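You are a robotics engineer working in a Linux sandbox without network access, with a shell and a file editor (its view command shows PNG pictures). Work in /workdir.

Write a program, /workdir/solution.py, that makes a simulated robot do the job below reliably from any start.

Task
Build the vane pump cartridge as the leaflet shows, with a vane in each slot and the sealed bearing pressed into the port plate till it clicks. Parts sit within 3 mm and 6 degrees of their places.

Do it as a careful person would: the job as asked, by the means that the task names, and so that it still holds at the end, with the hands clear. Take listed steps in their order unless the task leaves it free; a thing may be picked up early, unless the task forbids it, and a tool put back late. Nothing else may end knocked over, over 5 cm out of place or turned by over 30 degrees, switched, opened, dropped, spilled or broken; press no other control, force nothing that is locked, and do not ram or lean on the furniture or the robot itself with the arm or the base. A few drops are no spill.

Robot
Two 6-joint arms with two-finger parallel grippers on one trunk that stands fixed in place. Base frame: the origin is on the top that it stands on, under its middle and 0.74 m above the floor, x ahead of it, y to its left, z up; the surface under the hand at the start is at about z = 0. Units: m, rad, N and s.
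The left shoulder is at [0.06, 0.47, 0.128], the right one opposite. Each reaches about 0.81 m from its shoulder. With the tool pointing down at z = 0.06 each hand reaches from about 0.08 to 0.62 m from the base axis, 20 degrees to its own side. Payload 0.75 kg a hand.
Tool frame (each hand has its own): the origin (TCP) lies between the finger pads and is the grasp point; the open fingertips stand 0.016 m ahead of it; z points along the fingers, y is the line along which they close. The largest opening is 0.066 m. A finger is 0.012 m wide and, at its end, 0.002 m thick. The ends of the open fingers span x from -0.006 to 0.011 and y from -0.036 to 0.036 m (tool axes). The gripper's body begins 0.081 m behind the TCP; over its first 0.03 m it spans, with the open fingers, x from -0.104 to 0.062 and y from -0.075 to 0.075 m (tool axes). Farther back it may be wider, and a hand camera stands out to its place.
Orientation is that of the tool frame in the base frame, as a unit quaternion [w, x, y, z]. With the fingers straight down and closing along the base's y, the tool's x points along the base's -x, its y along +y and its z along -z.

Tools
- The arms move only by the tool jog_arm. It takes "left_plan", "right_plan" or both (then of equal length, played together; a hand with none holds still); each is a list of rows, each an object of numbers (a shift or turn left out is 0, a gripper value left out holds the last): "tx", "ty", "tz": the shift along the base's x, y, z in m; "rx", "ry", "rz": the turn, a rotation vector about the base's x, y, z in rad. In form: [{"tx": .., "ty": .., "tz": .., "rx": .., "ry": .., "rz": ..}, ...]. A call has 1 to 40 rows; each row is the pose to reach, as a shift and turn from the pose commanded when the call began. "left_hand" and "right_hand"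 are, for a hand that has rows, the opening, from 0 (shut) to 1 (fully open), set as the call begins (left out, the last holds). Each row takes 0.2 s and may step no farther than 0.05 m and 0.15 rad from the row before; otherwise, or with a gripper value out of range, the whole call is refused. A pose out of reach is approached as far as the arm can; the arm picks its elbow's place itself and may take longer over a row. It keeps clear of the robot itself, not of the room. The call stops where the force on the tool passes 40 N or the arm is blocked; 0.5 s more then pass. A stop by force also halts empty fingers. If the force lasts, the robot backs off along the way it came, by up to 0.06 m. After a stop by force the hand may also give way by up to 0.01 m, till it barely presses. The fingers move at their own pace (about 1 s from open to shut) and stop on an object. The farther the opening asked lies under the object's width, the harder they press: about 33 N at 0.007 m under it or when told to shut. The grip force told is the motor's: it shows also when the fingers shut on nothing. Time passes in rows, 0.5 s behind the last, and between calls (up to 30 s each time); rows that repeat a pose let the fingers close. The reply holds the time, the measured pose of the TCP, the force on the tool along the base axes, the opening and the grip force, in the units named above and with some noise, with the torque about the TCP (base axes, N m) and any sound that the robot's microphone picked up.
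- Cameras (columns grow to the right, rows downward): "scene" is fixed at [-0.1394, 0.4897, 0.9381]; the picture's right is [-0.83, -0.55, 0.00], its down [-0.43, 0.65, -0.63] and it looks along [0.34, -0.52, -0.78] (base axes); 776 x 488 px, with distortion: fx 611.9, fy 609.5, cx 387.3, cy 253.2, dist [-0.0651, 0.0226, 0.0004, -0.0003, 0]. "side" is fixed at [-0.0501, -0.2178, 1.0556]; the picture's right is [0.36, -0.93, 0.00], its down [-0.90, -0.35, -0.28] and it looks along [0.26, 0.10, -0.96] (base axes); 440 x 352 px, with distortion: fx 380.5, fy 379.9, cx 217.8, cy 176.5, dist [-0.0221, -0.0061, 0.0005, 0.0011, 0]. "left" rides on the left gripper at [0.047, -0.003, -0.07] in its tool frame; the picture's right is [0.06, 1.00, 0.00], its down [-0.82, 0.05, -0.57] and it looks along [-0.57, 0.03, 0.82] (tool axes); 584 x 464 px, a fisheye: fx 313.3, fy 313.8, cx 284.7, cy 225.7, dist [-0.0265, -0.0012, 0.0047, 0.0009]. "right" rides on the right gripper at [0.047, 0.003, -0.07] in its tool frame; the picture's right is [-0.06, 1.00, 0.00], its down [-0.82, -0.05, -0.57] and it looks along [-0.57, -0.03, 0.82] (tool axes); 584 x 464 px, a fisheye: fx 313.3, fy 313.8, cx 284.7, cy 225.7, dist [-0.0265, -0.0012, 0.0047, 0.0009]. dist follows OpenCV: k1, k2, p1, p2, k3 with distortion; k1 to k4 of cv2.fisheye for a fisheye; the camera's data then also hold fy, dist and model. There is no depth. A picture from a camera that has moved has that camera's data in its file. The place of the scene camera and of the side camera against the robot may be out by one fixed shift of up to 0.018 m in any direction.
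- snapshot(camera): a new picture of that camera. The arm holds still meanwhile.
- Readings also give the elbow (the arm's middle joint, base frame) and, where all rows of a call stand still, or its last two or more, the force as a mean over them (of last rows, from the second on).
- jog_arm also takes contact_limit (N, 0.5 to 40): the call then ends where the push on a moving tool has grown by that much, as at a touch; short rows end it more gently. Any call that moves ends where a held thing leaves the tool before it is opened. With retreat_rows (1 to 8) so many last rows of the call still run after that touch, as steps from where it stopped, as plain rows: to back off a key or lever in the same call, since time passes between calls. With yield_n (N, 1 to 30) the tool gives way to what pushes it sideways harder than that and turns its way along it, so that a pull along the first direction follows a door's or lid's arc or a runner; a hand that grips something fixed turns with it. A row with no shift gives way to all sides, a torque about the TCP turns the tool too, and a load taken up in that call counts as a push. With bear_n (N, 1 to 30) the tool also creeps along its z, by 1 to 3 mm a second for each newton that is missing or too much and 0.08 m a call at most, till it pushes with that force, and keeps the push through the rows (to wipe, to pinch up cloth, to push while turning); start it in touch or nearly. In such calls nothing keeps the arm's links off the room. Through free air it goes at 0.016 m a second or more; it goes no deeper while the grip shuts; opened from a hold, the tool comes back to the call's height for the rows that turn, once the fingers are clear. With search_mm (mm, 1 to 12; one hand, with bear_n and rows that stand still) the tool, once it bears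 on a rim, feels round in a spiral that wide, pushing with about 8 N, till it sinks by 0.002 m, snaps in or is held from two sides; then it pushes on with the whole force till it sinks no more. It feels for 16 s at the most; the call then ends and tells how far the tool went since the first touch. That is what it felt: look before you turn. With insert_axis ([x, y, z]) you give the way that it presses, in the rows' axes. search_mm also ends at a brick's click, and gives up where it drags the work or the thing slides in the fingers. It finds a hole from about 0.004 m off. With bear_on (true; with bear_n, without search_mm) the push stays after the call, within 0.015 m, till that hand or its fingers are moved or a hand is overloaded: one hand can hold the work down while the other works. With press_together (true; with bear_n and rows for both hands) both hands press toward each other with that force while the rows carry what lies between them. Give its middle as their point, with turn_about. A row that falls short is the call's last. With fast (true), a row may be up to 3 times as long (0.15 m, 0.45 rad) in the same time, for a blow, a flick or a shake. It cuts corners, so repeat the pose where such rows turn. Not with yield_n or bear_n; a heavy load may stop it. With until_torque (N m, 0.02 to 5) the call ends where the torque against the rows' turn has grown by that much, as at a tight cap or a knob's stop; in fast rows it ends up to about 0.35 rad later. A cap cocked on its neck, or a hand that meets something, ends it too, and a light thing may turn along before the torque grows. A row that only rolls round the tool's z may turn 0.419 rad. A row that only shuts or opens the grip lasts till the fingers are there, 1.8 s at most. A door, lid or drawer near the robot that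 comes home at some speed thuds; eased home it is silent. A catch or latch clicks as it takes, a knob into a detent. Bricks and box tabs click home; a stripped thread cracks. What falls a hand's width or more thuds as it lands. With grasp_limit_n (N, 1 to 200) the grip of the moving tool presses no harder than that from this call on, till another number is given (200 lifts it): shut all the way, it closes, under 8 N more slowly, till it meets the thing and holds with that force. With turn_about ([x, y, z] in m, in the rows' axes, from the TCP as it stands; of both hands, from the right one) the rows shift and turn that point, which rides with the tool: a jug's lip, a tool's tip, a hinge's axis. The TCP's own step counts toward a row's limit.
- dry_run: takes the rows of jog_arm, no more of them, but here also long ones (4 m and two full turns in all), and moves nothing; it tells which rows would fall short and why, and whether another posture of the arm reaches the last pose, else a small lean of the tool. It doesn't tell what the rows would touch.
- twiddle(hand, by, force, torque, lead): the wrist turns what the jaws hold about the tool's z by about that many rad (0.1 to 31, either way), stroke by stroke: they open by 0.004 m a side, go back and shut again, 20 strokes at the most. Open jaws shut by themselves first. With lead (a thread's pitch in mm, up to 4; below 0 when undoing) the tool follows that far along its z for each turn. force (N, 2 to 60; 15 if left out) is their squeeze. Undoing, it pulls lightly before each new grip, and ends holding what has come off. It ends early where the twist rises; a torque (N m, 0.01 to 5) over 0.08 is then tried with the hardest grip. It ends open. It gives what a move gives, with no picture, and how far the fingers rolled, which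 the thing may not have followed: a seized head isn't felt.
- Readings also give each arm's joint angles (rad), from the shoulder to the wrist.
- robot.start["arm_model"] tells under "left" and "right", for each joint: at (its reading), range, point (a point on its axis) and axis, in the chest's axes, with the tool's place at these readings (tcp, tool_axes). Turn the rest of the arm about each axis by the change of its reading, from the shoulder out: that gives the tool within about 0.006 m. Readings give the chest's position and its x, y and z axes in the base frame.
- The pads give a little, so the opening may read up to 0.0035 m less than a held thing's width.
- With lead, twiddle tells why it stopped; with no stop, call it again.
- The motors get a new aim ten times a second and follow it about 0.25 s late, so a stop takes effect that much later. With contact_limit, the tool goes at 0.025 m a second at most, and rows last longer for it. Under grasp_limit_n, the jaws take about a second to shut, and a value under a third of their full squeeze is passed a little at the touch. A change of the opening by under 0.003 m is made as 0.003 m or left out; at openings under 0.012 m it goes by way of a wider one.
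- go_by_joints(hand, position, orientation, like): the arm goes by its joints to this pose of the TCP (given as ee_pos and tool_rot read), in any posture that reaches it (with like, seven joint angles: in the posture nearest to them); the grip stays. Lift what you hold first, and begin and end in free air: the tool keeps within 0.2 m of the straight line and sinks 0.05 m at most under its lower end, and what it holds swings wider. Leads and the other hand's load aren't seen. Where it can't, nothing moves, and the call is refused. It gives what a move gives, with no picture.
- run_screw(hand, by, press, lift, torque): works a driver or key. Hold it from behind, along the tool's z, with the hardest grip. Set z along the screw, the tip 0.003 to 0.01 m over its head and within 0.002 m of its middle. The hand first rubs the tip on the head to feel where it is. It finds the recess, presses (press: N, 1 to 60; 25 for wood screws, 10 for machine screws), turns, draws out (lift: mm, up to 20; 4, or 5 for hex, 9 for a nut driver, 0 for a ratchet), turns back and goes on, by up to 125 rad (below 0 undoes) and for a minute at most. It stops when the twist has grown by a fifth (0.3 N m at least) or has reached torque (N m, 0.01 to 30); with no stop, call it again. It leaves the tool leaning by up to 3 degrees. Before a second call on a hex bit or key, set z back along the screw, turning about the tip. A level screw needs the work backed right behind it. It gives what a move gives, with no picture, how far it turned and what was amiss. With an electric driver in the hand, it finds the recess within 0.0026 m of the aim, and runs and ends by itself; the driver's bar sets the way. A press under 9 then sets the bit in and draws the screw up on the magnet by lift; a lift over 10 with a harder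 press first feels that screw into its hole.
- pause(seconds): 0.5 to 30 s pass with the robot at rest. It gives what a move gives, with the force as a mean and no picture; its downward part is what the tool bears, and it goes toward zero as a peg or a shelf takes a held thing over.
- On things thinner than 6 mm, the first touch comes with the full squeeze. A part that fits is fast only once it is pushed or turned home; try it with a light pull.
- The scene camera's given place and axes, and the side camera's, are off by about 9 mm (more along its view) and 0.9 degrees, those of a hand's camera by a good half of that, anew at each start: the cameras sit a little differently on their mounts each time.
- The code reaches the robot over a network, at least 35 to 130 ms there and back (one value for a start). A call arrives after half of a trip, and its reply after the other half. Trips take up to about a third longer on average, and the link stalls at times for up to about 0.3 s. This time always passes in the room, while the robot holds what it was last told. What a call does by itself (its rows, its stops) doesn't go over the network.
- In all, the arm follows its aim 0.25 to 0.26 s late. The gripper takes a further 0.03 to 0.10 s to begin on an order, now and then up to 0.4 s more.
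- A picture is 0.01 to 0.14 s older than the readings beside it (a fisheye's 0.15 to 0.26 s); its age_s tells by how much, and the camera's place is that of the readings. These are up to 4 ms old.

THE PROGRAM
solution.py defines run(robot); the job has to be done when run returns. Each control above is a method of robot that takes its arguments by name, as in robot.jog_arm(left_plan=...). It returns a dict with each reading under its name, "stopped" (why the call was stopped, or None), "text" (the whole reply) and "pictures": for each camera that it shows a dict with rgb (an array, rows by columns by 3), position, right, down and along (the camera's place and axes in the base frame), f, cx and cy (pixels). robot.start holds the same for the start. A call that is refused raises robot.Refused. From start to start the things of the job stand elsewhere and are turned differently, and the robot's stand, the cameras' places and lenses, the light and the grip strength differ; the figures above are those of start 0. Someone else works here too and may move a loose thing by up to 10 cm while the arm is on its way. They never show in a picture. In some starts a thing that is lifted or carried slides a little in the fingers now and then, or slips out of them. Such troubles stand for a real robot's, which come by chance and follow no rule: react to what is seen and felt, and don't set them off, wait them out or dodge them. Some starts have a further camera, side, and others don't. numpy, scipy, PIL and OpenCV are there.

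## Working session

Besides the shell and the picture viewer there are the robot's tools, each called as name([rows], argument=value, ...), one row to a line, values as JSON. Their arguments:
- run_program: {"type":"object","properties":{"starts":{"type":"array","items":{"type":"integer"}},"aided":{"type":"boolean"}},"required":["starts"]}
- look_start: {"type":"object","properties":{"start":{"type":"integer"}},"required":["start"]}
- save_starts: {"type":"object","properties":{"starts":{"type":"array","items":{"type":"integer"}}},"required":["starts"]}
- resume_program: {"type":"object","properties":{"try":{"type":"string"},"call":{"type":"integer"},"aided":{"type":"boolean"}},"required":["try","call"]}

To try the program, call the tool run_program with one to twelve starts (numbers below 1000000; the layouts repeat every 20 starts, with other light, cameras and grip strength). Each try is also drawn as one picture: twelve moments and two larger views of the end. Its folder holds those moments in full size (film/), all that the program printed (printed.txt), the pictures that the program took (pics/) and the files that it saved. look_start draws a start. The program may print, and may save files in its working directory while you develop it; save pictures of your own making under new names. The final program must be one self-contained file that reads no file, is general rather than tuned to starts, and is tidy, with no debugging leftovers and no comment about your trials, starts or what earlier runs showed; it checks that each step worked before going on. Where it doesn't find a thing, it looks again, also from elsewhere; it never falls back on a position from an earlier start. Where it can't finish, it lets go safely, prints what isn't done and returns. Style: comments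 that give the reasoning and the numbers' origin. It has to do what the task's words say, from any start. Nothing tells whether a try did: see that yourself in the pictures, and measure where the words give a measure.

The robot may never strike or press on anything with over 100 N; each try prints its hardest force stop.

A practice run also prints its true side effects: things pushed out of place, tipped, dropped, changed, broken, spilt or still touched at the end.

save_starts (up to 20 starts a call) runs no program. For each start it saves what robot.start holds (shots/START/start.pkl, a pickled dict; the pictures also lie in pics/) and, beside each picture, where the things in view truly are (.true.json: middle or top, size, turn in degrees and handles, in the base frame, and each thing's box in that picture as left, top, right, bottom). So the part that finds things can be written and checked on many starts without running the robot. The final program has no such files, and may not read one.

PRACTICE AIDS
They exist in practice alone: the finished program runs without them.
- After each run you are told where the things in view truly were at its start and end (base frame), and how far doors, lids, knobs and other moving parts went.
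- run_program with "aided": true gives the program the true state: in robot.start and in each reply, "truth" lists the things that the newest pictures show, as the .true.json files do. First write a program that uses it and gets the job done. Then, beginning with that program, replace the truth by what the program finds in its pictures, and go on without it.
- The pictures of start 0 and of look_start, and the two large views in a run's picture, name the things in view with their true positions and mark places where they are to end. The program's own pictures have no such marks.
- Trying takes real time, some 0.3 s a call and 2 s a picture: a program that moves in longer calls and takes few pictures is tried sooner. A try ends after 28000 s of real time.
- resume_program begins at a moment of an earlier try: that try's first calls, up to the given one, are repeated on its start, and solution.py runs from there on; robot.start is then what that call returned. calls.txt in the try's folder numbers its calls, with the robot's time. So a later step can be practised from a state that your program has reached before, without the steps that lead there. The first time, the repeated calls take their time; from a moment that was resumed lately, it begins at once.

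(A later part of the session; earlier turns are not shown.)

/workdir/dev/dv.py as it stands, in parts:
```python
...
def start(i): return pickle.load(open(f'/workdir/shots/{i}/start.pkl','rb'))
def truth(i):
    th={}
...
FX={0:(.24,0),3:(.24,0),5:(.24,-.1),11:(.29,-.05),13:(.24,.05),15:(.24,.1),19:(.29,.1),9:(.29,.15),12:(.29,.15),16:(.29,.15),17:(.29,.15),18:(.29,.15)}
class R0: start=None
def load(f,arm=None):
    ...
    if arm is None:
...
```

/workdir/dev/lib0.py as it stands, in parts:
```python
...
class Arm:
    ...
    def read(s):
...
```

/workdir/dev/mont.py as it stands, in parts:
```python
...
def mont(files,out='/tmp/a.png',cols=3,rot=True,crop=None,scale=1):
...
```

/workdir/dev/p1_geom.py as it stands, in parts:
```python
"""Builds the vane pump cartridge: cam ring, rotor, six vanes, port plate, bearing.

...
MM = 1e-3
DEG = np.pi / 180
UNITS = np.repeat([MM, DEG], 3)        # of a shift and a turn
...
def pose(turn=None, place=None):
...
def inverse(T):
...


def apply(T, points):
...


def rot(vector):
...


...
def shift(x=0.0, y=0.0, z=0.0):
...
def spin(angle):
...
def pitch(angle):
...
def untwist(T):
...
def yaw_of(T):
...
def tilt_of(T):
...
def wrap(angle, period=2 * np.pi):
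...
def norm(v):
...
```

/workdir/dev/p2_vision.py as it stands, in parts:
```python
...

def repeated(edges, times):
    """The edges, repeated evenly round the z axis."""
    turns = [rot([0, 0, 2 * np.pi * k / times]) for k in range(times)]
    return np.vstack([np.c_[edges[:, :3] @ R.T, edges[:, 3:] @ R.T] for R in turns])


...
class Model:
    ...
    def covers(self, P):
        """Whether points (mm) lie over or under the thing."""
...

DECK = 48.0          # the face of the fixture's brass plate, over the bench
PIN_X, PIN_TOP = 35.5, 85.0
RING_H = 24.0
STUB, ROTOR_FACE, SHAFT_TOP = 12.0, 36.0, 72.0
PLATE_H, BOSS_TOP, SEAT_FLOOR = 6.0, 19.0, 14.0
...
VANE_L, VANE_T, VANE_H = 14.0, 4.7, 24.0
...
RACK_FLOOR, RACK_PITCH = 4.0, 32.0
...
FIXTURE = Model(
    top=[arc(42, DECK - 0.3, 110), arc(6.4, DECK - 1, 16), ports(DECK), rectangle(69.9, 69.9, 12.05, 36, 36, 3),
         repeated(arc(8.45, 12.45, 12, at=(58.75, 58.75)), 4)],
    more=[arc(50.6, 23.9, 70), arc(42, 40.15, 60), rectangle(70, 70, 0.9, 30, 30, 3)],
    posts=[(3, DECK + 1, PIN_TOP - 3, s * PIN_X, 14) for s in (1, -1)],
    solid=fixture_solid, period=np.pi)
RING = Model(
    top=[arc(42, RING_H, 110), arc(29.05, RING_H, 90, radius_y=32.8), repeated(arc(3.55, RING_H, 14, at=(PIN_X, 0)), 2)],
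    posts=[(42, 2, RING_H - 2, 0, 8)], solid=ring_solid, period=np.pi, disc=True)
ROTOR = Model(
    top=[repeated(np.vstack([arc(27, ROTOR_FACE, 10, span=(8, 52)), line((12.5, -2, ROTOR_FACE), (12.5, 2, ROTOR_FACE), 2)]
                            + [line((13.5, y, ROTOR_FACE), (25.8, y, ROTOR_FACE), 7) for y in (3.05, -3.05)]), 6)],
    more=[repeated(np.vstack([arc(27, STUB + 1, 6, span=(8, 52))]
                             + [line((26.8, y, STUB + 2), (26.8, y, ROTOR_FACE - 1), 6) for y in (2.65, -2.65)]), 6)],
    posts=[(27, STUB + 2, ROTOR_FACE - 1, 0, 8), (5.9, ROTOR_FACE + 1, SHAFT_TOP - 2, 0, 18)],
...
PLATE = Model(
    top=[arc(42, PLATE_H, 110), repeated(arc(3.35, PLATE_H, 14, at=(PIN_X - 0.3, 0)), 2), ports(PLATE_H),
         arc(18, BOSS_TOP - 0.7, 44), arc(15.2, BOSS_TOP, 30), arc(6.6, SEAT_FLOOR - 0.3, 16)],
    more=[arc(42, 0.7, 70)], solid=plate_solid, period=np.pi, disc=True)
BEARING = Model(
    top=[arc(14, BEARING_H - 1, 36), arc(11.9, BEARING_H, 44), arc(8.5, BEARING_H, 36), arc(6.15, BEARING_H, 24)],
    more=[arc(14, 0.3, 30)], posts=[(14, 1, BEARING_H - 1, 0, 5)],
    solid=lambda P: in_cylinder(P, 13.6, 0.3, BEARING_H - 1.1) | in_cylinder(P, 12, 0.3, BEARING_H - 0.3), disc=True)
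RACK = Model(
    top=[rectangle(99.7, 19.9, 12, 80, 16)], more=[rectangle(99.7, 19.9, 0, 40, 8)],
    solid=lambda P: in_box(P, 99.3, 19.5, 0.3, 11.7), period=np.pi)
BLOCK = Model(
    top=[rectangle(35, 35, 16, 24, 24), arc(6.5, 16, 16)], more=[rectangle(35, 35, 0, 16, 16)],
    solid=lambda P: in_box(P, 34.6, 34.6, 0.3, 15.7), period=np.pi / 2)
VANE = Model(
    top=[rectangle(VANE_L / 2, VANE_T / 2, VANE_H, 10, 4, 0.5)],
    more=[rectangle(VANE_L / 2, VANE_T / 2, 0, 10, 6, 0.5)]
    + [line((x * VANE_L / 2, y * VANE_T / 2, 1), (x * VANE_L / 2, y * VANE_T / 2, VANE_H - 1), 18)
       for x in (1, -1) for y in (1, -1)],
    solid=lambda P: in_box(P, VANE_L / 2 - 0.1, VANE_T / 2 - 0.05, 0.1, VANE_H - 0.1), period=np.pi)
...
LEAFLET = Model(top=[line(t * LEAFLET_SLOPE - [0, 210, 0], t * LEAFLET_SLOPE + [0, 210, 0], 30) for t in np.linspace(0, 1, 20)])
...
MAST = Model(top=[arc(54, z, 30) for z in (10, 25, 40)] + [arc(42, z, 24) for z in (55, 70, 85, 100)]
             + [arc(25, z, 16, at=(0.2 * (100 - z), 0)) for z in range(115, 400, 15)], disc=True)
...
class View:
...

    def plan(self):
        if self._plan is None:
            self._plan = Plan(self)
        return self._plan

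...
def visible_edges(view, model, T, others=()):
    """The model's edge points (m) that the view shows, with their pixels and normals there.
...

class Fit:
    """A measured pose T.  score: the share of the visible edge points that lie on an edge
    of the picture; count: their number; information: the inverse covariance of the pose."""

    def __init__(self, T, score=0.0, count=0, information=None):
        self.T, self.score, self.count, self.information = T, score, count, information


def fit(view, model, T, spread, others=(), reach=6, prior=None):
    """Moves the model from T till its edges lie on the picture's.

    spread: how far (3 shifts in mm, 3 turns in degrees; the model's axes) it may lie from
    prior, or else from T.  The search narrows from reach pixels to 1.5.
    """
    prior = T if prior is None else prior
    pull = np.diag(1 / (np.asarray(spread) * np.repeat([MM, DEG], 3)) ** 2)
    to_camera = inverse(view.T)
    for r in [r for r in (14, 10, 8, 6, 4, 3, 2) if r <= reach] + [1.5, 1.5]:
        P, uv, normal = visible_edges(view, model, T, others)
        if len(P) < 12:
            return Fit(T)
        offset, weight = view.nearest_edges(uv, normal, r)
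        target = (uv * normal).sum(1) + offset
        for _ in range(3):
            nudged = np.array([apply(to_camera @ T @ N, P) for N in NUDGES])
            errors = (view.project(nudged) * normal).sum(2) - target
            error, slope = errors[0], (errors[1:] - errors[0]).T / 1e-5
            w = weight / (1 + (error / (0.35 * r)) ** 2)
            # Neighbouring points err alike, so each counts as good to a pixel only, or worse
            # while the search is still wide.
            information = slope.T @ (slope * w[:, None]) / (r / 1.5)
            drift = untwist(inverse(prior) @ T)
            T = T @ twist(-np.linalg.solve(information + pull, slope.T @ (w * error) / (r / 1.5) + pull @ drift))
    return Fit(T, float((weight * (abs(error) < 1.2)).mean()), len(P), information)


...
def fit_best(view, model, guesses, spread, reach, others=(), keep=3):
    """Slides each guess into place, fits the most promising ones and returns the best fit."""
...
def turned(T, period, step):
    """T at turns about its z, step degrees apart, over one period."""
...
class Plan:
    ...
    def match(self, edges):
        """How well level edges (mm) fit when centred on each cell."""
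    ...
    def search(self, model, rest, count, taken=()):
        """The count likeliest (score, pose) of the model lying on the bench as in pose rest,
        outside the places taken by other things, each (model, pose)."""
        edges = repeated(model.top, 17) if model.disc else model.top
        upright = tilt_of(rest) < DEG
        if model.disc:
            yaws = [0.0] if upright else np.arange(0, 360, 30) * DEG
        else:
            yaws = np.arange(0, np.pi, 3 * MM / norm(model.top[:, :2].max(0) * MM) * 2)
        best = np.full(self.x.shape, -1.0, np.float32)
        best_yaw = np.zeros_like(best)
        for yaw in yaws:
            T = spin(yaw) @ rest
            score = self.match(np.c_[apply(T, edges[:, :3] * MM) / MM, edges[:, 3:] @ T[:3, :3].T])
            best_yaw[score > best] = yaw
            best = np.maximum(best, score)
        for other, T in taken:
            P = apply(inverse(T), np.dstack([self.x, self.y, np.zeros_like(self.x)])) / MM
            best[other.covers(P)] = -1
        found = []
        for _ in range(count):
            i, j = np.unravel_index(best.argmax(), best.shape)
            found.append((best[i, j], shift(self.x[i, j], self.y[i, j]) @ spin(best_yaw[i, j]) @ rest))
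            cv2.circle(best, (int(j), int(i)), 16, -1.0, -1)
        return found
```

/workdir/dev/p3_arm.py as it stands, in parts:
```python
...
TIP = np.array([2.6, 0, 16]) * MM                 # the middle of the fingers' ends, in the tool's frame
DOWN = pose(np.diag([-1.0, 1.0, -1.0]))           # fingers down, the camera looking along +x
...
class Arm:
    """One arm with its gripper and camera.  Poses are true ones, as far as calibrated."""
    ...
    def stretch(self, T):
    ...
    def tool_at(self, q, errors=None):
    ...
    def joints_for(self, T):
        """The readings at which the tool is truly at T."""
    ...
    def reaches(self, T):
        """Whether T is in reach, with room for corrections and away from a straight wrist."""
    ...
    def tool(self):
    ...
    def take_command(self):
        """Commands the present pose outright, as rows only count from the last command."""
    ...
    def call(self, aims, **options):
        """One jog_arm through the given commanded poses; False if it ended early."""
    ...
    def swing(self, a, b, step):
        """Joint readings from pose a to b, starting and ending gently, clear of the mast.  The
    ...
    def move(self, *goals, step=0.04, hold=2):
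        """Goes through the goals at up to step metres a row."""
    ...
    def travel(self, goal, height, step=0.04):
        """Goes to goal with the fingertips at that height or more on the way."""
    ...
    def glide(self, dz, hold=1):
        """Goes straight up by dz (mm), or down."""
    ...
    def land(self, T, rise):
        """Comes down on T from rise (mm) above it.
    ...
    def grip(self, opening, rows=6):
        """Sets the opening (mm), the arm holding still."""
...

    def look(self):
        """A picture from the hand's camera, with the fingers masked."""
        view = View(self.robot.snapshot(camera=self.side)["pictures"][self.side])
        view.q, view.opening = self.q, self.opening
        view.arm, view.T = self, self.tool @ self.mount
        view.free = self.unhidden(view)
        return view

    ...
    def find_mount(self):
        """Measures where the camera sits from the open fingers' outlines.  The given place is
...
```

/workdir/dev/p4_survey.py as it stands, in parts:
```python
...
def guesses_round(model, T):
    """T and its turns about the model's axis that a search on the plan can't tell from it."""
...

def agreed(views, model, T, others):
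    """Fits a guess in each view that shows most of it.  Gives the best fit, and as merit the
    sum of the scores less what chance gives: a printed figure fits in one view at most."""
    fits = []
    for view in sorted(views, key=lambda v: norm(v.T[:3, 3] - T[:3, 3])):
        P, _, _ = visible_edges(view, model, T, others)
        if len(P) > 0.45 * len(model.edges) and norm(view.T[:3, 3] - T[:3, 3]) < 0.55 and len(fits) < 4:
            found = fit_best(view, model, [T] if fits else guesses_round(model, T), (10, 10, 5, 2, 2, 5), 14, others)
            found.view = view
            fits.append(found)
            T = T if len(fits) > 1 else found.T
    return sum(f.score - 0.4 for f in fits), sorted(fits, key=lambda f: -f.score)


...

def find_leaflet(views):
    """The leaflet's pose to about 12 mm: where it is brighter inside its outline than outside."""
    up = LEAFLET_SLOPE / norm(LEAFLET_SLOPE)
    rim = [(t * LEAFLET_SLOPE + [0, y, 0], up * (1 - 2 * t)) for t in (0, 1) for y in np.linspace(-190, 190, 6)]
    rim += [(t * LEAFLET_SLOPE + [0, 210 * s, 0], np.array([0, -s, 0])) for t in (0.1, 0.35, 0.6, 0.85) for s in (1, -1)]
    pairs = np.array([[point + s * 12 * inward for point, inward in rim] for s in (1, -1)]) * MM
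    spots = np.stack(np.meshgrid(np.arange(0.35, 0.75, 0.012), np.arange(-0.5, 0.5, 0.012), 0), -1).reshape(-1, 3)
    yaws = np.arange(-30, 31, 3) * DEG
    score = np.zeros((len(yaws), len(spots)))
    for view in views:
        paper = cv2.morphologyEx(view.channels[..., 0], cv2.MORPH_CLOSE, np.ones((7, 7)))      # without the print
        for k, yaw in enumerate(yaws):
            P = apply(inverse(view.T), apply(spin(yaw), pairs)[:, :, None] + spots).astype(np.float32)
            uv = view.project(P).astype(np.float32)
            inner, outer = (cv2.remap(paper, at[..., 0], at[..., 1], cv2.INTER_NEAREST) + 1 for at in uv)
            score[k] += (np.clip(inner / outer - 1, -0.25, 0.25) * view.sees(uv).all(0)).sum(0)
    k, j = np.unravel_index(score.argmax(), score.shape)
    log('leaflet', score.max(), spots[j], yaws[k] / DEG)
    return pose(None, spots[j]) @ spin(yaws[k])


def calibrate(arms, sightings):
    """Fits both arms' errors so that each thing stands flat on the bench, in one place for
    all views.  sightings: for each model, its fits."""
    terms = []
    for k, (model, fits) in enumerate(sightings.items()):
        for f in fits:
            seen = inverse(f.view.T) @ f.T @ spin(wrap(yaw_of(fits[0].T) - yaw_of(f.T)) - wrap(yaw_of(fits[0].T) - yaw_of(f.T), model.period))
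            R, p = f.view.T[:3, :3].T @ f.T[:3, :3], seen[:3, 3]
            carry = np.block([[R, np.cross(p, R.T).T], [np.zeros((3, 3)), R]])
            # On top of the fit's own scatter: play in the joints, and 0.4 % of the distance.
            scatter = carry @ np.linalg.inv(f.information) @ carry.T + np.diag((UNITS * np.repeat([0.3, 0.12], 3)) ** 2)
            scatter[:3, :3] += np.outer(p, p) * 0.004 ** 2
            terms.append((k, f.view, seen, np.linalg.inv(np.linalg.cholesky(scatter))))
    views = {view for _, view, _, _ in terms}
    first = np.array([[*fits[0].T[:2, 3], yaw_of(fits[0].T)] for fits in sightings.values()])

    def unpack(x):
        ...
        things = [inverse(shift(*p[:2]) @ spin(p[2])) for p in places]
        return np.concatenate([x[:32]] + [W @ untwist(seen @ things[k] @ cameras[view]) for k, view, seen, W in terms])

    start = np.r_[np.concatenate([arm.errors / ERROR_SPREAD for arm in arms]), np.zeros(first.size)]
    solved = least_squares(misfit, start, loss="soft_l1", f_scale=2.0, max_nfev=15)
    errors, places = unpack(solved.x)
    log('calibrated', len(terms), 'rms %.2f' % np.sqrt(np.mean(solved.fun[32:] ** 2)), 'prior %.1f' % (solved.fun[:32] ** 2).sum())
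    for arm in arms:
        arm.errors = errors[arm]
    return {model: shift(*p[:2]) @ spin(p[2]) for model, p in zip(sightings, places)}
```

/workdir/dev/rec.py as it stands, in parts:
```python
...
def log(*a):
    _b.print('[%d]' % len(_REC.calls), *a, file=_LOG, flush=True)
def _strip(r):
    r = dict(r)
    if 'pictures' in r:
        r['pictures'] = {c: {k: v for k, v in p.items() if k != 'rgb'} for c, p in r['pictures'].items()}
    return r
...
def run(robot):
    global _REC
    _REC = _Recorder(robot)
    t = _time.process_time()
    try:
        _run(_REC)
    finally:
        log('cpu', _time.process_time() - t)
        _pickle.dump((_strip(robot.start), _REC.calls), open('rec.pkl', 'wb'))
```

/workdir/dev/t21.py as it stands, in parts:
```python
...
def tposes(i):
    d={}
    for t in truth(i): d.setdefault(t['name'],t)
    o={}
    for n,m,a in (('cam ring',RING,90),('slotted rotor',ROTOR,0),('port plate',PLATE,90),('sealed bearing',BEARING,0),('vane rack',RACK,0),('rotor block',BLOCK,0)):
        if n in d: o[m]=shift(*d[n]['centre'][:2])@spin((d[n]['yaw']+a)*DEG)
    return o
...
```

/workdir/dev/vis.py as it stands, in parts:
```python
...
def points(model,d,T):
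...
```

```bash
cd /workdir/dev; cat > p5_plan.py <<'E'


# --------------------------------------------------------------------------------------
# Choosing the arm and the grasp
# --------------------------------------------------------------------------------------

class Thing:
    def __init__(self, name, model, T):
        self.name, self.model, self.T = name, model, T


class Grasp:
    """A way to hold a part (mm and degrees in the part's frame).

    The fingers close across width at the point at, their tips down to the height floor, and
    stand gap clear of it on either side when open.  The hand is turned by yaw, and leans about
    its closing line: towards its camera for a lean below zero.
    """

    def __init__(self, at, floor, width, gap, yaw, lean, cost):
        pad = shift(*(TIP - [0, 0, 7 * MM]))            # the pads' middle, which the hand leans about
        height = floor + 7 * np.cos(lean * DEG) + 5 * abs(np.sin(lean * DEG))
        self.tool = shift(at[0] * MM, at[1] * MM, height * MM) @ spin(yaw * DEG) @ pitch(lean * DEG) @ DOWN @ inverse(pad)
        self.width, self.opening, self.cost = width, width + 2 * gap, cost


def all_grasps():
    leans = [(lean, (lean / 20) ** 2) for lean in (-35, -28, -20, -10, 0, 10, 20)]
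    around = range(0, 360, 15)
    grasps = {model: [Grasp((0, 0), floor, width, gap, yaw, lean, cost) for yaw in around for lean, cost in leans]
              for model, floor, width, gap in ((ROTOR, 48, 12, 10), (PLATE, PLATE_H + 1.5, 36, 7), (BEARING, 3, 28, 8))}
    # The ring is wider than the hand opens, so it is taken by its wall, best where both of
    # the wall's faces are parallel: on the axes of its oval bore.
    grasps[RING] = []
    for a in np.array(around) * DEG:
        bore = 1 / np.hypot(np.cos(a) / 29.05, np.sin(a) / 32.8)
        at = (42 + bore) / 2 * np.array([np.cos(a), np.sin(a)])
        grasps[RING] += [Grasp(at, 5, 42 - bore, 8, a / DEG + side, lean, 2 * cost + 2 * abs(np.sin(2 * a)))
                         for side in (90, -90) for lean, cost in leans]
    # A vane's +x side goes outwards: with the camera there, and leaning that way, the shaft
    # neither hides the slot nor meets the fingers.
    grasps[VANE] = [Grasp((0, 0), 14, VANE_T, 5, 180, lean, ((lean + 12) / 15) ** 2) for lean in range(-35, 21, 5)]
    return {model: sorted((g for g in some if hand_clearance(apply(inverse(g.tool), model.cloud), g.opening) > 1),
                          key=lambda g: g.cost) for model, some in grasps.items()}


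def hand_clearance(points, opening):
    """How far (mm) the nearest of the points (m, in the tool's frame) is from the hand.  The
    body and the camera get 8 mm extra, for the arm's errors of angle."""
    x, y, back = points[:, 0] / MM, abs(points[:, 1]) / MM, 16 - points[:, 2] / MM
    out = y - opening / 2
    fingers = np.max([-back, -2.4 - 0.36 * back - x, x - np.interp(back, [0, 33, 42], [7.7, 14.3, 24]),
                      0.09 * np.minimum(back, 40) - out, out - np.interp(back, [0, 33, 42], [2.2, 16.7, 30])], 0)
    body = np.max([97 - back, -104 - x, x - 62, y - 75], 0) - 8
    camera = np.max([72 - back, 25 - x, x - 78, y - 32], 0) - 8
    return np.min([fingers, body, camera], initial=99)


HAND_CORNERS = np.array([(x, s * y, z) for x, y, z in ((-104, 75, -81), (62, 75, -81), (78, 32, -56)) for s in (1, -1)]) * MM


def strain(arm, tool, grasp, rise, cloud):
    """The cost of working at that tool pose and up to rise (mm) above; infinite if the arm
    can't, or if the hand would touch the bench or a point of the cloud."""
    top = shift(z=rise * MM) @ tool
    if not (arm.reaches(top) and arm.reaches(tool)) or apply(tool, HAND_CORNERS)[:, 2].min() < 0.02:
        return np.inf
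    near = apply(inverse(tool), cloud[np.linalg.norm(cloud - tool[:3, 3], axis=1) < 0.25])
    room = min(hand_clearance(near, opening) for opening in (grasp.width, grasp.opening))
    if room < 1:
        return np.inf
    # A nearly straight elbow or wrist follows less well.
    return (max(arm.stretch(top) - 0.55, 0) / 0.02) ** 2 + 8 * max(0.7 - arm.joints_for(tool)[4], 0) + 0.5 * max(6 - room, 0)


def alike(model, T):
    """The poses in which a part looks as it does in T."""
    return [T @ spin(a) for a in np.arange(0, 2 * np.pi - 1e-6, model.period or 15 * DEG)]


class Way:
    """An arm's way to carry a part from the pose start to the pose end."""

    def __init__(self, arm, grasp, start, end, cost):
        self.arm, self.grasp, self.start, self.end, self.cost = arm, grasp, start, end, cost


def holds(arms, model, poses, rise, cloud):
    """All (cost, arm, grasp, pose) that are possible at one of the poses, cheapest first."""
    tried = [(g.cost + strain(arm, T @ g.tool, g, rise, cloud), arm, g, T) for arm in arms for g in GRASPS[model] for T in poses]
    return sorted((h for h in tried if h[0] < np.inf), key=lambda h: h[0])


def direct_way(model, start, endings, cloud):
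    """The cheapest way from start to one of the endings (see holds) in one grasp, or None."""
    best = None
    for cost, arm, grasp, end in endings:
        if best and cost >= best.cost - 0.3:
            break
        for T in alike(model, start):
            total = cost + strain(arm, T @ grasp.tool, grasp, PICK_RISE, cloud)
            if total < (best.cost if best else np.inf):
                best = Way(arm, grasp, T, end, total)
    return best


def way_to_the_bench(model, beginnings, endings, spots, cloud):
    """The way from one of the beginnings to one of the spots from which there is a direct way
    on to one of the endings, or None."""
    best = None
    for extra, spot in spots:
        if best and extra >= best.cost - beginnings[0][0] - endings[0][0] - 1:
            break
        for end in turned(spot, 2 * np.pi, 30):
            first = min(((cost + strain(arm, end @ g.tool, g, PICK_RISE, cloud), arm, g, T) for cost, arm, g, T in beginnings[:3]),
                        key=lambda h: h[0])
            onward = first[0] < np.inf and direct_way(model, end, endings[:3], cloud)
            if onward and extra + first[0] + onward.cost < (best.cost if best else np.inf):
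                best = Way(*first[1:], end, extra + first[0] + onward.cost)
    return best


def free_spots(model, things, near):
    """Free places on the bench for a part, with their cost, cheapest first."""
    taken = np.vstack([t.model.cloud[:, :] @ t.T[:3, :3].T + t.T[:3, 3] for t in things])[:, :2]
    spots = []
    for x in np.arange(0.12, 0.46, 0.02):
        for y in np.arange(-0.3, 0.31, 0.02):
            room = np.linalg.norm(taken - [x, y], axis=1).min() - model.high[0] * MM
            if room > 0.035 and not any(t.model.covers(apply(inverse(t.T), [x, y, 0]) / MM) for t in things):
                spots.append((10 * norm(near[:2] - [x, y]) + 50 * max(0.06 - room, 0), shift(x, y)))
    return sorted(spots, key=lambda s: s[0])


PICK_RISE = 45          # mm: the hand comes down on a part from this high
GRASPS = all_grasps()
E
cat > t27.py <<'E'
from dv import *
import dv,sys
R0.start=start(0)
arms=[Arm(R0,s) for s in ('right','left')]
def layout(i):
    th=[]; F=shift(*FX.get(i,(.29,.05)))
    seen=[]
    for t in truth(i):
        n=t['name']; T=shift(*t['centre'][:2])
        if any(n==m and norm(np.array(c)-t['centre'])<.005 for m,c in seen): continue
        seen.append((n,t['centre']))
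        M={'cam ring':(RING,90),'slotted rotor':(ROTOR,0),'port plate':(PLATE,90),'sealed bearing':(BEARING,0),'vane rack':(RACK,0),'rotor block':(BLOCK,0),'leaflet':(LEAFLET,90)}
        if n not in M: continue
        m,a=M[n]; T=T@spin((t['yaw']+a)*DEG)
        if m is LEAFLET: T=T@shift(-.0965)
        if t['tilt']>5: T=shift(*t['centre'][:2])@spin(rng.uniform(0,6.3))@shift(-.0196)@ROTOR.rests[1]@spin(rng.uniform(0,1))
        th.append(Thing(n,m,T))
        if m is RACK: th+=sorted([Thing('vane',VANE,T@shift((k-2.5)*.032,0,.004)@spin(np.pi/2)) for k in range(6)],key=lambda t:t.T[1,3])
    return th+[Thing('fixture',FIXTURE,F),Thing('mast',MAST,np.eye(4))],F
rng=np.random.default_rng(0)
def lean(g): return np.round(np.arcsin(g.tool[2,0])/DEG)
def plan(i):
    th,F=layout(i); out=[]; t0=time.time()
    R=F@shift(z=.036)@spin(30*DEG); slots=[R@spin(k*np.pi/3)@shift(.0214,0,.012) for k in range(6)]
    for m,goals,low,top in [(RING,[F@shift(z=.048)],0,68),(ROTOR,[R],0,55)]+[(VANE,slots,12,67)]*6+[(PLATE,[F@shift(z=.072)],0,67),(BEARING,[F@shift(z=.086)],4,53)]:
        p=[t for t in th if t.model is m and not hasattr(t,'done')]
        if not p: out.append('??'); continue
        p=p[0]; rest=[t for t in th if t is not p]; cloud=np.vstack([apply(t.T,t.model.cloud) for t in rest])
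        G=[shift(z=low*MM)@g for g in goals]
        ends=holds(arms,m,G,top-low,cloud); s=''
        if not ends: out.append('NOEND'); continue
        w=direct_way(m,p.T,ends,cloud)
        if not w:
            b=holds(arms,m,alike(m,p.T)[:2],PICK_RISE,cloud)
            w=way_to_the_bench(m,b,ends,free_spots(m,rest,F[:3,3]),cloud) if b else None
            if not w: out.append('NOWAY'); continue
            s='%s%d(%d,%d)>'%(w.arm.side[0],lean(w.grasp),*w.end[:2,3]*100); p.T=w.end; w=direct_way(m,p.T,ends,cloud)
        out.append(s+'%s%d:%.0f'%(w.arm.side[0],lean(w.grasp),w.cost)); k=[g is w.end for g in G].index(True); p.T=goals[k]; p.done=1
        if m is VANE: slots.pop(k)
    print(i,' '.join(out),'%.0fs'%(time.time()-t0))
print({k.high[0]:len(v) for k,v in GRASPS.items()})
for i in range(20): plan(i)
E
python3 t27.py
```

```text
{np.float64(26.8): 168, np.float64(41.98287209878395): 320, np.float64(13.946725773284438): 168, np.float64(7.0): 12}
0 l0:0 l0:0 r-10:2 r-10:2 r-10:3 r-5:3 r0:4 r-5:4 r0:0 r0:2 1s
1 l0:0 l0:0 r-15:2 r-5:5 r-10(13,4)>l-10:2 r-10(13,4)>l-10:2 r-10(13,4)>l-5:3 r-10(13,4)>l-5:3 r-20:1 r20:3 2s
2 l0:0 l0:0 r-15:2 r-5:5 r-10(13,-1)>l-10:2 r-10(13,-1)>l-10:2 r-10(13,-1)>l-5:3 r-10(13,-1)>l-5:3 l0:0 l0:2 2s
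3 l0:0 r10:0 r-10:2 r-10:2 r-10:3 r-5:3 r0:4 r-5:4 r-10:0 r0:2 2s
4 l0:0 l0:0 r-15:2 r-5:5 r-10(13,4)>l-10:2 r-10(13,4)>l-10:2 r-10(13,4)>l-5:3 r-10(13,4)>l-5:3 r20:1 l0:2 2s
5 r0:0 l20:2 r-10:2 r-10:2 r-10:3 r-10:2 r-5:3 r-5:3 r0:0 r0:2 1s
6 l0:0 l0:0 r-15:2 r-5:5 r-10(13,4)>l-10:2 l-10:8 l-10:4 l-5:3 r20:1 l0:2 1s
7 l0:0 l0:0 r-15:2 r-5:5 l-20:7 l-10:4 l-5:3 l-5:3 r20:1 r20:3 1s
8 l0:0 l10:1 r-15:2 r-5:5 r-10(13,4)>l-10:2 r-10(13,4)>l-10:2 r-10(13,4)>l-5:3 r-10(13,4)>l-5:3 r20:1 r20:3 2s
9 l0:0 l0:0 r-35:5 l-35:7 l-10:7 l-10:3 l-5:3 l-5:3 r-35:6 l10:2 1s
10 l0:0 l0:0 r-15:2 r-5:5 r-10(13,4)>l-10:2 r-10(13,4)>l-10:2 r-10(13,4)>l-5:3 l-10:7 l-10:1 r20:3 2s
11 l10:1 r0:0 r-10:2 r-10:2 r-10:2 r-5:3 r-5:3 r-5:3 r0:0 r0:2 1s
12 l0:0 l0:0 r-35:5 r-15(13,12)>l-10:2 r-15(13,12)>l-10:2 r-15(13,12)>l-10:2 r-15(13,12)>l-5:3 l-5:8 l-10:0 l0:2 1s
13 l0:0 l0:0 r-10:2 r-5:3 r-10:5 r0:8 l-25:5 l-25(19,20)>l-5:3 l0:0 r10:2 2s
14 l0:0 l0:0 r-15:2 r-5:5 l-30:8 l-10:5 l-5:3 l-30(43,6)>l-5:3 r-20:1 r20:3 1s
15 l0:0 l0:0 r-20:3 r-10(25,-3)>l-10:2 r-10(25,-3)>l-10:2 r-10(25,-3)>l-10:2 r-10(25,-3)>l-5:3 l-5:6 l-10:0 l-20:4 2s
16 l0:0 l0:0 r-35:5 l-35:6 r-15(13,12)>l-10:2 l-10:4 l-5:3 l-5:3 l-35:5 l-20:3 1s
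17 l0:0 l0:0 r-35:5 r-10(25,0)>l-10:2 r-10(25,0)>l-10:2 r-10(25,0)>l-10:2 r-10(25,0)>l-5:3 l-5:5 l0:0 l10:2 2s
18 l0:0 l0:0 r-35:5 r-10(27,0)>l-10:2 l-10:7 l-10:3 l-5:3 l-5:3 l20:1 l0:2 1s
19 l0:0 l0:0 r-25:3 l-10:2 l-10:2 l0:3 r-15(27,-3)>l-5:3 l-15(27,-3)>l-5:3 r-28:3 l-20:3 2s
```

```bash
cd /workdir/dev; python3 - <<'E'
s=open('p2_vision.py').read()
s=s.replace('''def repeated(edges, times):
    """The edges, repeated evenly round the z axis."""
    turns = [rot([0, 0, 2 * np.pi * k / times]) for k in range(times)]
    return np.vstack([np.c_[edges[:, :3] @ R.T, edges[:, 3:] @ R.T] for R in turns])
''','''def moved(edges, T):
    return np.c_[apply(T, edges[:, :3] * MM) / MM, edges[:, 3:] @ T[:3, :3].T]


def repeated(edges, times):
    """The edges, repeated evenly round the z axis."""
    return np.vstack([moved(edges, spin(2 * np.pi * k / times)) for k in range(times)])
''')
s=s.replace('''            T = spin(yaw) @ rest
            score = self.match(np.c_[apply(T, edges[:, :3] * MM) / MM, edges[:, 3:] @ T[:3, :3].T])
''','''            score = self.match(moved(edges, spin(yaw) @ rest))
''')
s=s.replace('''DECK = 48.0 ''','''class Group:
    """Things that stand on one another, as one model in the frame of the first."""

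    def __init__(self, things):
        self.members = [(t.model, inverse(things[0].T) @ t.T) for t in things]
        self.middle = things[0].model.middle

    def outline(self, eye):
        return np.vstack([moved(model.outline(apply(inverse(T), eye * MM) / MM), T) for model, T in self.members])

    def solid(self, P):
        return np.any([model.solid(apply(inverse(T), P * MM) / MM) for model, T in self.members], 0)


DECK = 48.0 ''')
open('p2_vision.py','w').write(s)
s=open('p4_survey.py').read()
a=s.index('def agreed'); b=s.index('def find_leaflet')
s=s[:a]+'''def agreed(views, model, T, others, slack):
    """Fits a guess in the nearest views that show much of it; the best fit comes first."""
    fits = []
    for view in sorted(views, key=lambda v: norm(v.T[:3, 3] - T[:3, 3])):
        P, _, _ = visible_edges(view, model, T, others)
        if len(P) > 0.4 * len(model.edges) and norm(view.T[:3, 3] - T[:3, 3]) < 0.55 and len(fits) < 4:
            fits.append(fit_roughly(view, model, [T] if fits else guesses_round(model, T), others, slack))
            T = fits[0].T
    return sorted(fits, key=lambda f: -f.score)


def fit_roughly(view, model, guesses, others, slack):
    """slack: 1 where the arm is calibrated (good to 8 mm and 2 degrees), 3 before that."""
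    spread = slack * np.array([8, 8, 6, 2, 2, 3])
    found = fit_best(view, model, guesses, spread, round(5000 * slack * MM / norm(view.T[:3, 3] - guesses[0][:3, 3])), others)
    return fit(view, model, found.T, spread, others, reach=10) if slack > 1 else found


def search(views, model, others=(), slack=1):
    """The fits of the likeliest place of a thing, best first; none if it isn't in the views.

    A place's merit is the sum of its scores over what chance gives, so a look-alike that
    fits from one side only loses.
    """
    best, best_fits = 0.2, []
    for rest in model.rests:
        candidates = sorted((c for view in views for c in view.plan().search(model, rest, 2, others)), key=lambda c: -c[0])
        tried = []
        for _, T in candidates:
            if len(tried) < 3 and all(norm(T[:3, 3] - t[:3, 3]) > 0.02 for t in tried):
                tried.append(T)
                fits = agreed(views, model, T, others, slack)
                merit = sum(f.score - 0.4 for f in fits)
                log('   ', '%.2f merit %.2f' % (_, merit), T[:3, 3] / MM, ['%.2f' % f.score for f in fits])
                if merit > best:
                    best, best_fits = merit, fits
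    return best_fits


'''+s[b:]
s=s.replace('''            seen = inverse(f.view.T) @ f.T @ spin(wrap(yaw_of(fits[0].T) - yaw_of(f.T)) - wrap(yaw_of(fits[0].T) - yaw_of(f.T), model.period))
            R, p = f.view.T[:3, :3].T @ f.T[:3, :3], seen[:3, 3]
''','''            R, p = f.seen[:3, :3], f.seen[:3, 3]
            apart = yaw_of(fits[0].T) - yaw_of(f.T)
            seen = f.seen @ spin(apart - wrap(apart, model.period))
''').replace('''        arm.errors = errors[arm]
''','''        arm.errors = errors[arm]
''')
open('p4_survey.py','w').write(s)
s=open('p2_vision.py').read()
a=s.index('class Fit:'); b=s.index('def fit(view')
s=s[:a]+'''class Fit:
    """A pose measured in a view.  score: the share of the visible edge points that lie on an
    edge of the picture; count: their number; information: the pose's inverse covariance."""

    def __init__(self, view, T, score=0.0, count=0, information=None):
        self.view, self.seen = view, inverse(view.T) @ T
        self.score, self.count, self.information = score, count, information

    @property
    def T(self):
        return self.view.T @ self.seen


'''+s[b:]
s=s.replace('return Fit(','return Fit(view, ')
s=s.replace('''    def plan(self):''','''    def stand_at(self, T):
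        self.T, self._plan = T, None

    def plan(self):''')
open('p2_vision.py','w').write(s)
E
cat > p6_job.py <<'E'


# --------------------------------------------------------------------------------------
# The job
# --------------------------------------------------------------------------------------

CARRY = 0.125           # things travel this high: the finished cartridge is 108 mm tall
# Where the right hand looks over the bench from: x, y, and its yaw and lean in degrees.
STATIONS = [(0.28, -0.44, 90, 0), (0.28, -0.27, 90, 0), (0.2, -0.16, 15, -20), (0.28, -0.1, 90, 0)]
NAMES = {RACK: "vane rack", BLOCK: "rotor block", PLATE: "port plate", RING: "cam ring", ROTOR: "rotor", BEARING: "bearing"}


class Setback(Exception):
    """A step went wrong in a way that starting it afresh may mend."""


class Seat:
    """Where a part goes (mm): its height over the bench when seated; and, counted from there,
    the heights at which it meets its fit, at which it is let go, and at which it may swing."""

    def __init__(self, height, entry, release, clear):
        self.height, self.entry, self.release, self.clear = height, entry, release, clear


SEATS = {
    RING: Seat(DECK, PIN_TOP - DECK, 0, 68),
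    ROTOR: Seat(DECK - STUB, RING_H, 0, 57),
    VANE: Seat(DECK, VANE_H, 12, 67),
    PLATE: Seat(DECK + RING_H, SHAFT_TOP - ROTOR_FACE, 0, 67),
    BEARING: Seat(DECK + RING_H + SEAT_FLOOR, SHAFT_TOP - ROTOR_FACE - PLATE_H - 8, 4, 53),
}
VANE_R = 21.4           # midway between the slot's inner end and the ring's wall


def levelled(T):
    """T set upright, if it is nearly so."""
    return pose(spin(yaw_of(T))[:3, :3], T[:3, 3]) if tilt_of(T) < 10 * DEG else T


class Job:
    def __init__(self, robot):
        self.robot = robot
        self.arms = [Arm(robot, side) for side in ("right", "left")]
        self.things = [Thing("mast", MAST, np.eye(4))]
        self.stack = []                 # the fixture and what is seated on it
        self.racked = []                # the rack and the vanes still in it
        self.busy = None                # the arm that is out over the bench

    def thing(self, model):
        return next((t for t in self.things if t.model is model), None)

    def others(self, *but):
        return [(t.model, t.T) for t in self.things if t not in but]

    def near(self, T, *but):
        return [(model, where) for model, where in self.others(*but) if norm(where[:2, 3] - T[:2, 3]) < 0.2]

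    def cloud(self, *but):
        return np.vstack([apply(T, model.cloud) for model, T in self.others(*but)])

    # ---- the arms take turns

    def park(self, arm):
        arm.travel(shift(0.3, arm.shoulder[1], 0.27) @ DOWN, 0.2)

    def use(self, arm):
        if self.busy not in (None, arm):
            self.park(self.busy)
        self.busy = arm

    # ---- the survey

    def sweep(self, arm):
        self.use(arm)
        views = []
        for x, y, yaw, lean in STATIONS:
            arm.travel(shift(x, y * arm.sense, 0.28) @ spin(yaw * arm.sense * DEG) @ pitch(lean * DEG) @ DOWN, 0.2)
            views.append(arm.look())
        return views

    def circle_fixture(self, arm, T):
        """Fits of the fixture from four sides, in the postures in which the arm will work."""
        fits = []
        middle = np.r_[T[:2, 3], DECK * MM]
        heading = np.arctan2(*(middle - arm.shoulder)[1::-1])
        for aside, lean, distance in ((45, -4, 0.22), (0, 6, 0.2), (-45, -4, 0.22), (0, -29, 0.25)):
            poses = [arm.facing(middle, heading + arm.sense * aside * DEG, (lean - more) * DEG, distance + 0.002 * more)
                     for more in range(0, 45, 5)]
            goal = next((p for p in poses if arm.reaches(p) and p[2, 3] > 0.135), None)
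            if goal is not None and arm.travel(goal, CARRY):
                fits.append(fit_roughly(arm.look(), FIXTURE, [T], (), 3))
        return fits

    def survey(self):
        # The arms may start close together over the middle, so both draw back first.
        for arm in self.arms:
            arm.take_command()
            self.park(arm)
            log('mount', arm.find_mount(), arm.mount[:3, 3] / MM)
        views, sightings = [], {FIXTURE: []}
        for arm in self.arms:
            own = self.sweep(arm)
            fits = search(own, FIXTURE, slack=3)
            sightings[FIXTURE] += [f for f in fits + self.circle_fixture(arm, fits[0].T) if f.score > 0.6]
            views += own

        def recalibrate():
            places = calibrate(self.arms, sightings)
            for view in {*views, *(f.view for fits in sightings.values() for f in fits)}:
                view.stand_at(view.arm.tool_at(view.q) @ view.arm.mount)
            return places

        self.stack = [Thing("fixture", FIXTURE, recalibrate()[FIXTURE])]
        self.things += self.stack + [Thing("leaflet", LEAFLET, find_leaflet(views))]
        # The ring's outline also fits the plate, so the plate is taken out of the search first.
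        best = {}
        for model, name in NAMES.items():
            fits = search(views, model, self.others())
            log(name, ['%.2f' % f.score for f in fits])
            if fits:
                best[model] = fits[0]
                self.things.append(Thing(name, model, fits[0].T))
                if model not in (ROTOR, BEARING) and fits[0].score > 0.6:
                    sightings[model] = [f for f in fits if f.score > 0.6]
        places = recalibrate()
        for thing in self.things:
            if thing.model in places or thing.model in best:
                thing.T = places[thing.model] if thing.model in places else levelled(best[thing.model].T)
            log(thing.name, untwist(thing.T) / UNITS)
        rack = self.thing(RACK)
        vanes = [Thing("vane", VANE, rack.T @ shift((k - 2.5) * RACK_PITCH * MM, 0, RACK_FLOOR * MM) @ spin(np.pi / 2))
                 for k in range(6)]
        self.racked = [rack] + sorted(vanes, key=lambda t: t.T[1, 3])
        self.things += self.racked[1:]

    # ---- measuring close up

    def sight(self, view, things, spread, reach, hidden_by=(), least=0.5):
        """Measures where a thing, or a group of them, stands now; False if it isn't there."""
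        first = things[0]
        model = Group(things) if len(things) > 1 else first.model
        others = self.near(first.T, *things) + list(hidden_by)
        guess = levelled(first.T)
        if reach:
            found = fit_best(view, model, [guess], spread, reach, others)
        else:
            found = fit(view, model, first.T, spread, others, reach=4, prior=guess)
        log('  sight', first.name, len(things), 'score %.2f n %d' % (found.score, found.count), untwist(inverse(first.T) @ found.T) / UNITS, 'tilt %.1f' % (tilt_of(found.T) / DEG))
        show(view, model, found.T, others)
        if found.score < least or found.count < 25:
            return False
        change = found.T @ inverse(first.T)
        for thing in things:
            thing.T = change @ thing.T
        return True

    def sight_held(self, view, thing, held):
        """The pose of the part in the tool's frame, measured anew."""
        tool = view.T @ inverse(view.arm.mount)
        found = fit(view, thing.model, tool @ held, (1.5, 1.5, 1.5, 2, 2, 2), reach=8)
        log('  held', thing.name, 'score %.2f n %d' % (found.score, found.count), untwist(inverse(tool @ held) @ found.T) / UNITS, 'w %.1f' % view.opening)
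        show(view, thing.model, found.T)
        return inverse(tool) @ found.T

    # ---- picking up

    def pick(self, thing, way):
        """Takes the part; gives its pose in the tool's frame."""
        arm, grasp = way.arm, way.grasp
        self.use(arm)
        thing.T = way.start
        arm.grip(grasp.opening)
        tool = thing.T @ grasp.tool
        arm.travel(tool @ shift(z=(CARRY + 0.01 - apply(tool, TIP)[2]) / tool[2, 2]), CARRY)
        view = arm.look()
        if thing in self.racked and not self.sight(view, self.racked, (6, 6, 5, 1, 1, 2), 22):
            raise Setback("the rack is not where it was")
        if not self.sight(view, [thing], (6, 6, 4, 1, 1, 3), 6 if thing in self.racked else 25):
            raise Setback(f"the {thing.name} is not where it was")
        for k in range(6):
            above = 0 if k else 20
            arm.land(shift(z=above * MM) @ levelled(thing.T) @ grasp.tool, PICK_RISE - above if k < 2 else 30)
            if not self.sight(arm.look(), [thing], (2, 2, 2, 1, 1, 2), 10):
                raise Setback(f"the {thing.name} is not where it was")
            off = untwist(inverse(levelled(thing.T) @ grasp.tool) @ arm.tool) / UNITS
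            log(' pick off', off)
            if k and np.all(abs(off) < [1.0, 0.7, 1.2, 2, 2, 2]):
                break
        held = inverse(arm.tool) @ thing.T
        arm.grip(0, rows=7)
        log(' closed', arm.opening, arm.reply[arm.side + '_grip_force'], arm.reply[arm.side + '_force'])
        if abs(arm.opening - grasp.width + 1.5) > 3:
            raise Setback(f"the fingers missed the {thing.name}")
        if thing in self.racked:
            self.racked.remove(thing)
        self.things.remove(thing)
        arm.glide(24, hold=0)
        arm.move(shift(z=0.03) @ arm.target, step=0.015)
        log(' lifted', arm.opening, arm.reply[arm.side + '_force'])
        return self.sight_held(arm.look(), thing, held)

    # ---- setting down

    def sink(self, arm, depth):
        """Goes down by depth (mm); gives how much of that the hand failed to make."""
        before = arm.tool
        arm.glide(-depth)
        short = depth - (before[2, 3] - arm.tool[2, 3]) / MM
        log('  sink', depth, 'short %.1f' % short, 'side', (arm.tool - before)[:2, 3] / MM, arm.reply[arm.side + '_force'])
        return short

    def let_go(self, arm, thing, grasp, T):
        arm.grip(grasp.opening)
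        thing.T = T
        self.things.append(thing)
        arm.lead = np.zeros(6)
        arm.glide(32, hold=0)

    def set_down(self, thing, way, held):
        arm = way.arm
        goal = way.end @ inverse(held)
        arm.travel(shift(z=PICK_RISE * MM) @ goal, CARRY + 0.02)
        held = self.sight_held(arm.look(), thing, held)
        arm.land(shift(z=12 * MM) @ way.end @ inverse(held), 30)
        short = 0
        for _ in range(6):
            short += self.sink(arm, 4)
            if short > 2.5:
                break
        self.let_go(arm, thing, way.grasp, levelled(arm.tool @ held))
        arm.move(shift(z=0.02) @ arm.target)
        self.sight(arm.look(), [thing], (2, 2, 2, 1, 1, 2), 10)

    def insert(self, thing, way, held):
        arm, seat = way.arm, SEATS[thing.model]
        base = self.thing(ROTOR) if thing.model is VANE else self.stack[0]
        place = inverse(base.T) @ shift(z=-seat.release * MM) @ way.end

        def over(height):
            return base.T @ place @ shift(z=height * MM) @ inverse(held)

        def measure(spread, reach):
            view = arm.look()
            now = self.sight_held(view, thing, held)
            cover = [(thing.model, arm.tool @ now)]
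            self.sight(view, self.stack, spread, reach, cover)
            if thing.model is VANE:
                self.sight(view, [base], (0.5, 0.5, 0.2, 0.1, 0.1, 2), 0, cover, least=0.4)
            return now

        hang = apply(arm.tool, TIP)[2] - (arm.tool @ held)[2, 3]
        first = over(max(seat.clear, CARRY / MM - seat.height))
        if thing.model in (RING, PLATE):
            side = first[:3, 1] * np.sign(first[:3, 1] @ (arm.shoulder - first[:3, 3]))
            first = pose(None, 0.07 * side) @ first
        arm.travel(first, CARRY + hang)
        held = measure((3, 3, 3, 0.7, 0.7, 1.5), 12)
        for k in range(8):
            height = seat.entry + (3 if k else 13)
            arm.land(over(height), seat.clear - height)
            held = measure((0.7, 0.7, 0.7, 0.3, 0.3, 0.4), 0)
            off = untwist(inverse(base.T @ place @ shift(z=height * MM)) @ arm.tool @ held) / UNITS
            log(' seat off', off)
            if k and np.all(abs(off) < [0.6, 0.45, 2, 1, 1, 0.8]):
                break
        short = self.sink(arm, 8)
        short += self.sink(arm, 4)
        show(arm.look(), thing.model, arm.tool @ held)
        if short < 3:
            short += self.sink(arm, height + off[2] - 12 - seat.release + (0 if thing.model is VANE else 3))
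        log(' at', untwist(inverse(base.T @ place) @ arm.tool @ held) / UNITS)
        show(arm.look(), thing.model, arm.tool @ held)
        self.let_go(arm, thing, way.grasp, base.T @ place)
        arm.move(shift(z=0.015) @ arm.target)
        view = arm.look()
        self.sight(view, self.stack, (2, 2, 2, 0.5, 0.5, 1), 6)
        self.sight(view, [thing], (1, 1, 3, 1, 1, 3), 0)
        log(' seated', untwist(inverse(base.T @ place) @ thing.T) / UNITS)
        thing.T = base.T @ place if thing.model is not ROTOR else levelled(thing.T)
        self.stack.append(thing)

    # ---- the steps

    def places_for(self, model):
        """The poses at which a part of that kind is let go."""
        seat = SEATS[model]
        if model is VANE:
            slots = [T @ shift(VANE_R * MM, 0, STUB * MM) for T in alike(ROTOR, self.thing(ROTOR).T)]
            places = [T for T in slots if all(norm(T[:3, 3] - t.T[:3, 3]) > 0.01 for t in self.stack if t.model is VANE)]
        else:
            # On the leaflet the rotor's slots stand at 30 degrees to the line of the pins.
            places = [self.stack[0].T @ shift(z=seat.height * MM) @ spin(30 * DEG if model is ROTOR else 0)]
        return [shift(z=seat.release * MM) @ T for T in places]

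    def fit_part(self, thing):
        model, seat = thing.model, SEATS[thing.model]
        for _ in range(2):
            cloud = self.cloud(thing)
            endings = holds(self.arms, model, self.places_for(model), seat.clear - seat.release, cloud)
            way = direct_way(model, thing.T, endings, cloud)
            if way:
                log('=== direct', thing.name, way.arm.side, 'lean %.0f cost %.1f' % (np.arcsin(way.grasp.tool[2, 0]) / DEG, way.cost))
                return self.insert(thing, way, self.pick(thing, way))
            beginnings = holds(self.arms, model, alike(model, thing.T)[:2], PICK_RISE, cloud)
            spots = free_spots(model, [t for t in self.things if t is not thing], self.stack[0].T[:3, 3])
            way = way_to_the_bench(model, beginnings, endings, spots, cloud)
            log('=== relay', thing.name, way.arm.side, way.end[:2, 3])
            self.set_down(thing, way, self.pick(thing, way))


def run(robot):
    job = Job(robot)
    job.survey()
    for thing in [job.thing(RING), job.thing(ROTOR), *job.racked[1:], job.thing(PLATE), job.thing(BEARING)]:
        job.fit_part(thing)
    job.use(None)
E
python3 - <<'E'
s=open('/workdir/dev/p3_arm.py').read()
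s=s.replace('''    def look(self):''','''    def facing(self, point, yaw, lean, distance):
        """The tool pose that has the point at that distance, in the picture's clear middle
        (21 degrees from the tool's axis)."""
        R = (spin(yaw) @ pitch(lean) @ DOWN)[:3, :3]
        return pose(R, point - R @ (distance * np.array([-np.sin(21 * DEG), 0, np.cos(21 * DEG)]) + self.mount[:3, 3]))

    def look(self):''')
open('/workdir/dev/p3_arm.py','w').write(s)
s=open('/workdir/dev/rec.py').read()
s=s.replace("def _strip",'''_SHOWN = []
def show(view, model, T, others=()):
    _SHOWN.append((len(_REC.calls), view.arm.side, visible_edges(view, model, T, others)[1].astype(np.float32)))
def _strip''').replace("open('rec.pkl', 'wb'))","open('rec.pkl', 'wb')); _pickle.dump(_SHOWN, open('shown.pkl', 'wb'))")
open('/workdir/dev/rec.py','w').write(s)
E
cat > mk.sh <<'E'
cd /workdir/dev; cat p1_geom.py p2_vision.py p3_arm.py p4_survey.py p5_plan.py p6_job.py rec.py > ../solution.py; python3 -m py_compile ../solution.py; python3 -m pyflakes ../solution.py 2>/dev/null
E
cat > see.py <<'E'
# usage: see.py run call[,call..] [scale] [half] [cols] [raw]
import sys,pickle,glob,cv2,numpy as np
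from mont import mont
d=glob.glob(f'/workdir/runs/{sys.argv[1]}*')[0]; calls=[int(c) for c in sys.argv[2].split(',')]
sc=float(sys.argv[3]) if len(sys.argv)>3 else 1; half=int(sys.argv[4]) if len(sys.argv)>4 else 0; cols=int(sys.argv[5]) if len(sys.argv)>5 else min(3,len(calls))
S=pickle.load(open(d+'/shown.pkl','rb')); ims=[]
for c in calls:
    f=sorted(glob.glob(d+'/pics/*_[lr]*.png'),key=lambda f:abs(int(f.split('/')[-1].split('_')[0])-c))[0]
    im=cv2.imread(f); im=(255*(im/255.)**.75).astype(np.uint8); im=cv2.resize(im,None,fx=sc,fy=sc,interpolation=cv2.INTER_CUBIC); U=[u for n,s,u in S if n==c and len(u)]
    if len(sys.argv)<=6:
        for k,u in enumerate(U):
            for p in u: cv2.circle(im,tuple(np.round((p+.5)*sc-.5).astype(int)),1 if sc>2 else 0,[(0,0,255),(255,0,255),(0,255,255),(255,255,0)][k%4],-1)
    if half:
        u=min(U,key=lambda u:np.ptp(u,axis=0).max()) if U else np.array([[292,232]]); m=np.round((u.min(0)+u.max(0))/2*sc).astype(int); H=int(half*sc)
        im=cv2.copyMakeBorder(im,H,H,H,H,cv2.BORDER_CONSTANT)[m[1]:m[1]+2*H,m[0]:m[0]+2*H]
    im=cv2.rotate(im,cv2.ROTATE_180); cv2.putText(im,str(c),(4,16),0,.55,(0,255,255),1); ims.append(im)
mont(ims,cols=cols,rot=False)
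E
sh mk.sh
```

```text
(no output)
```

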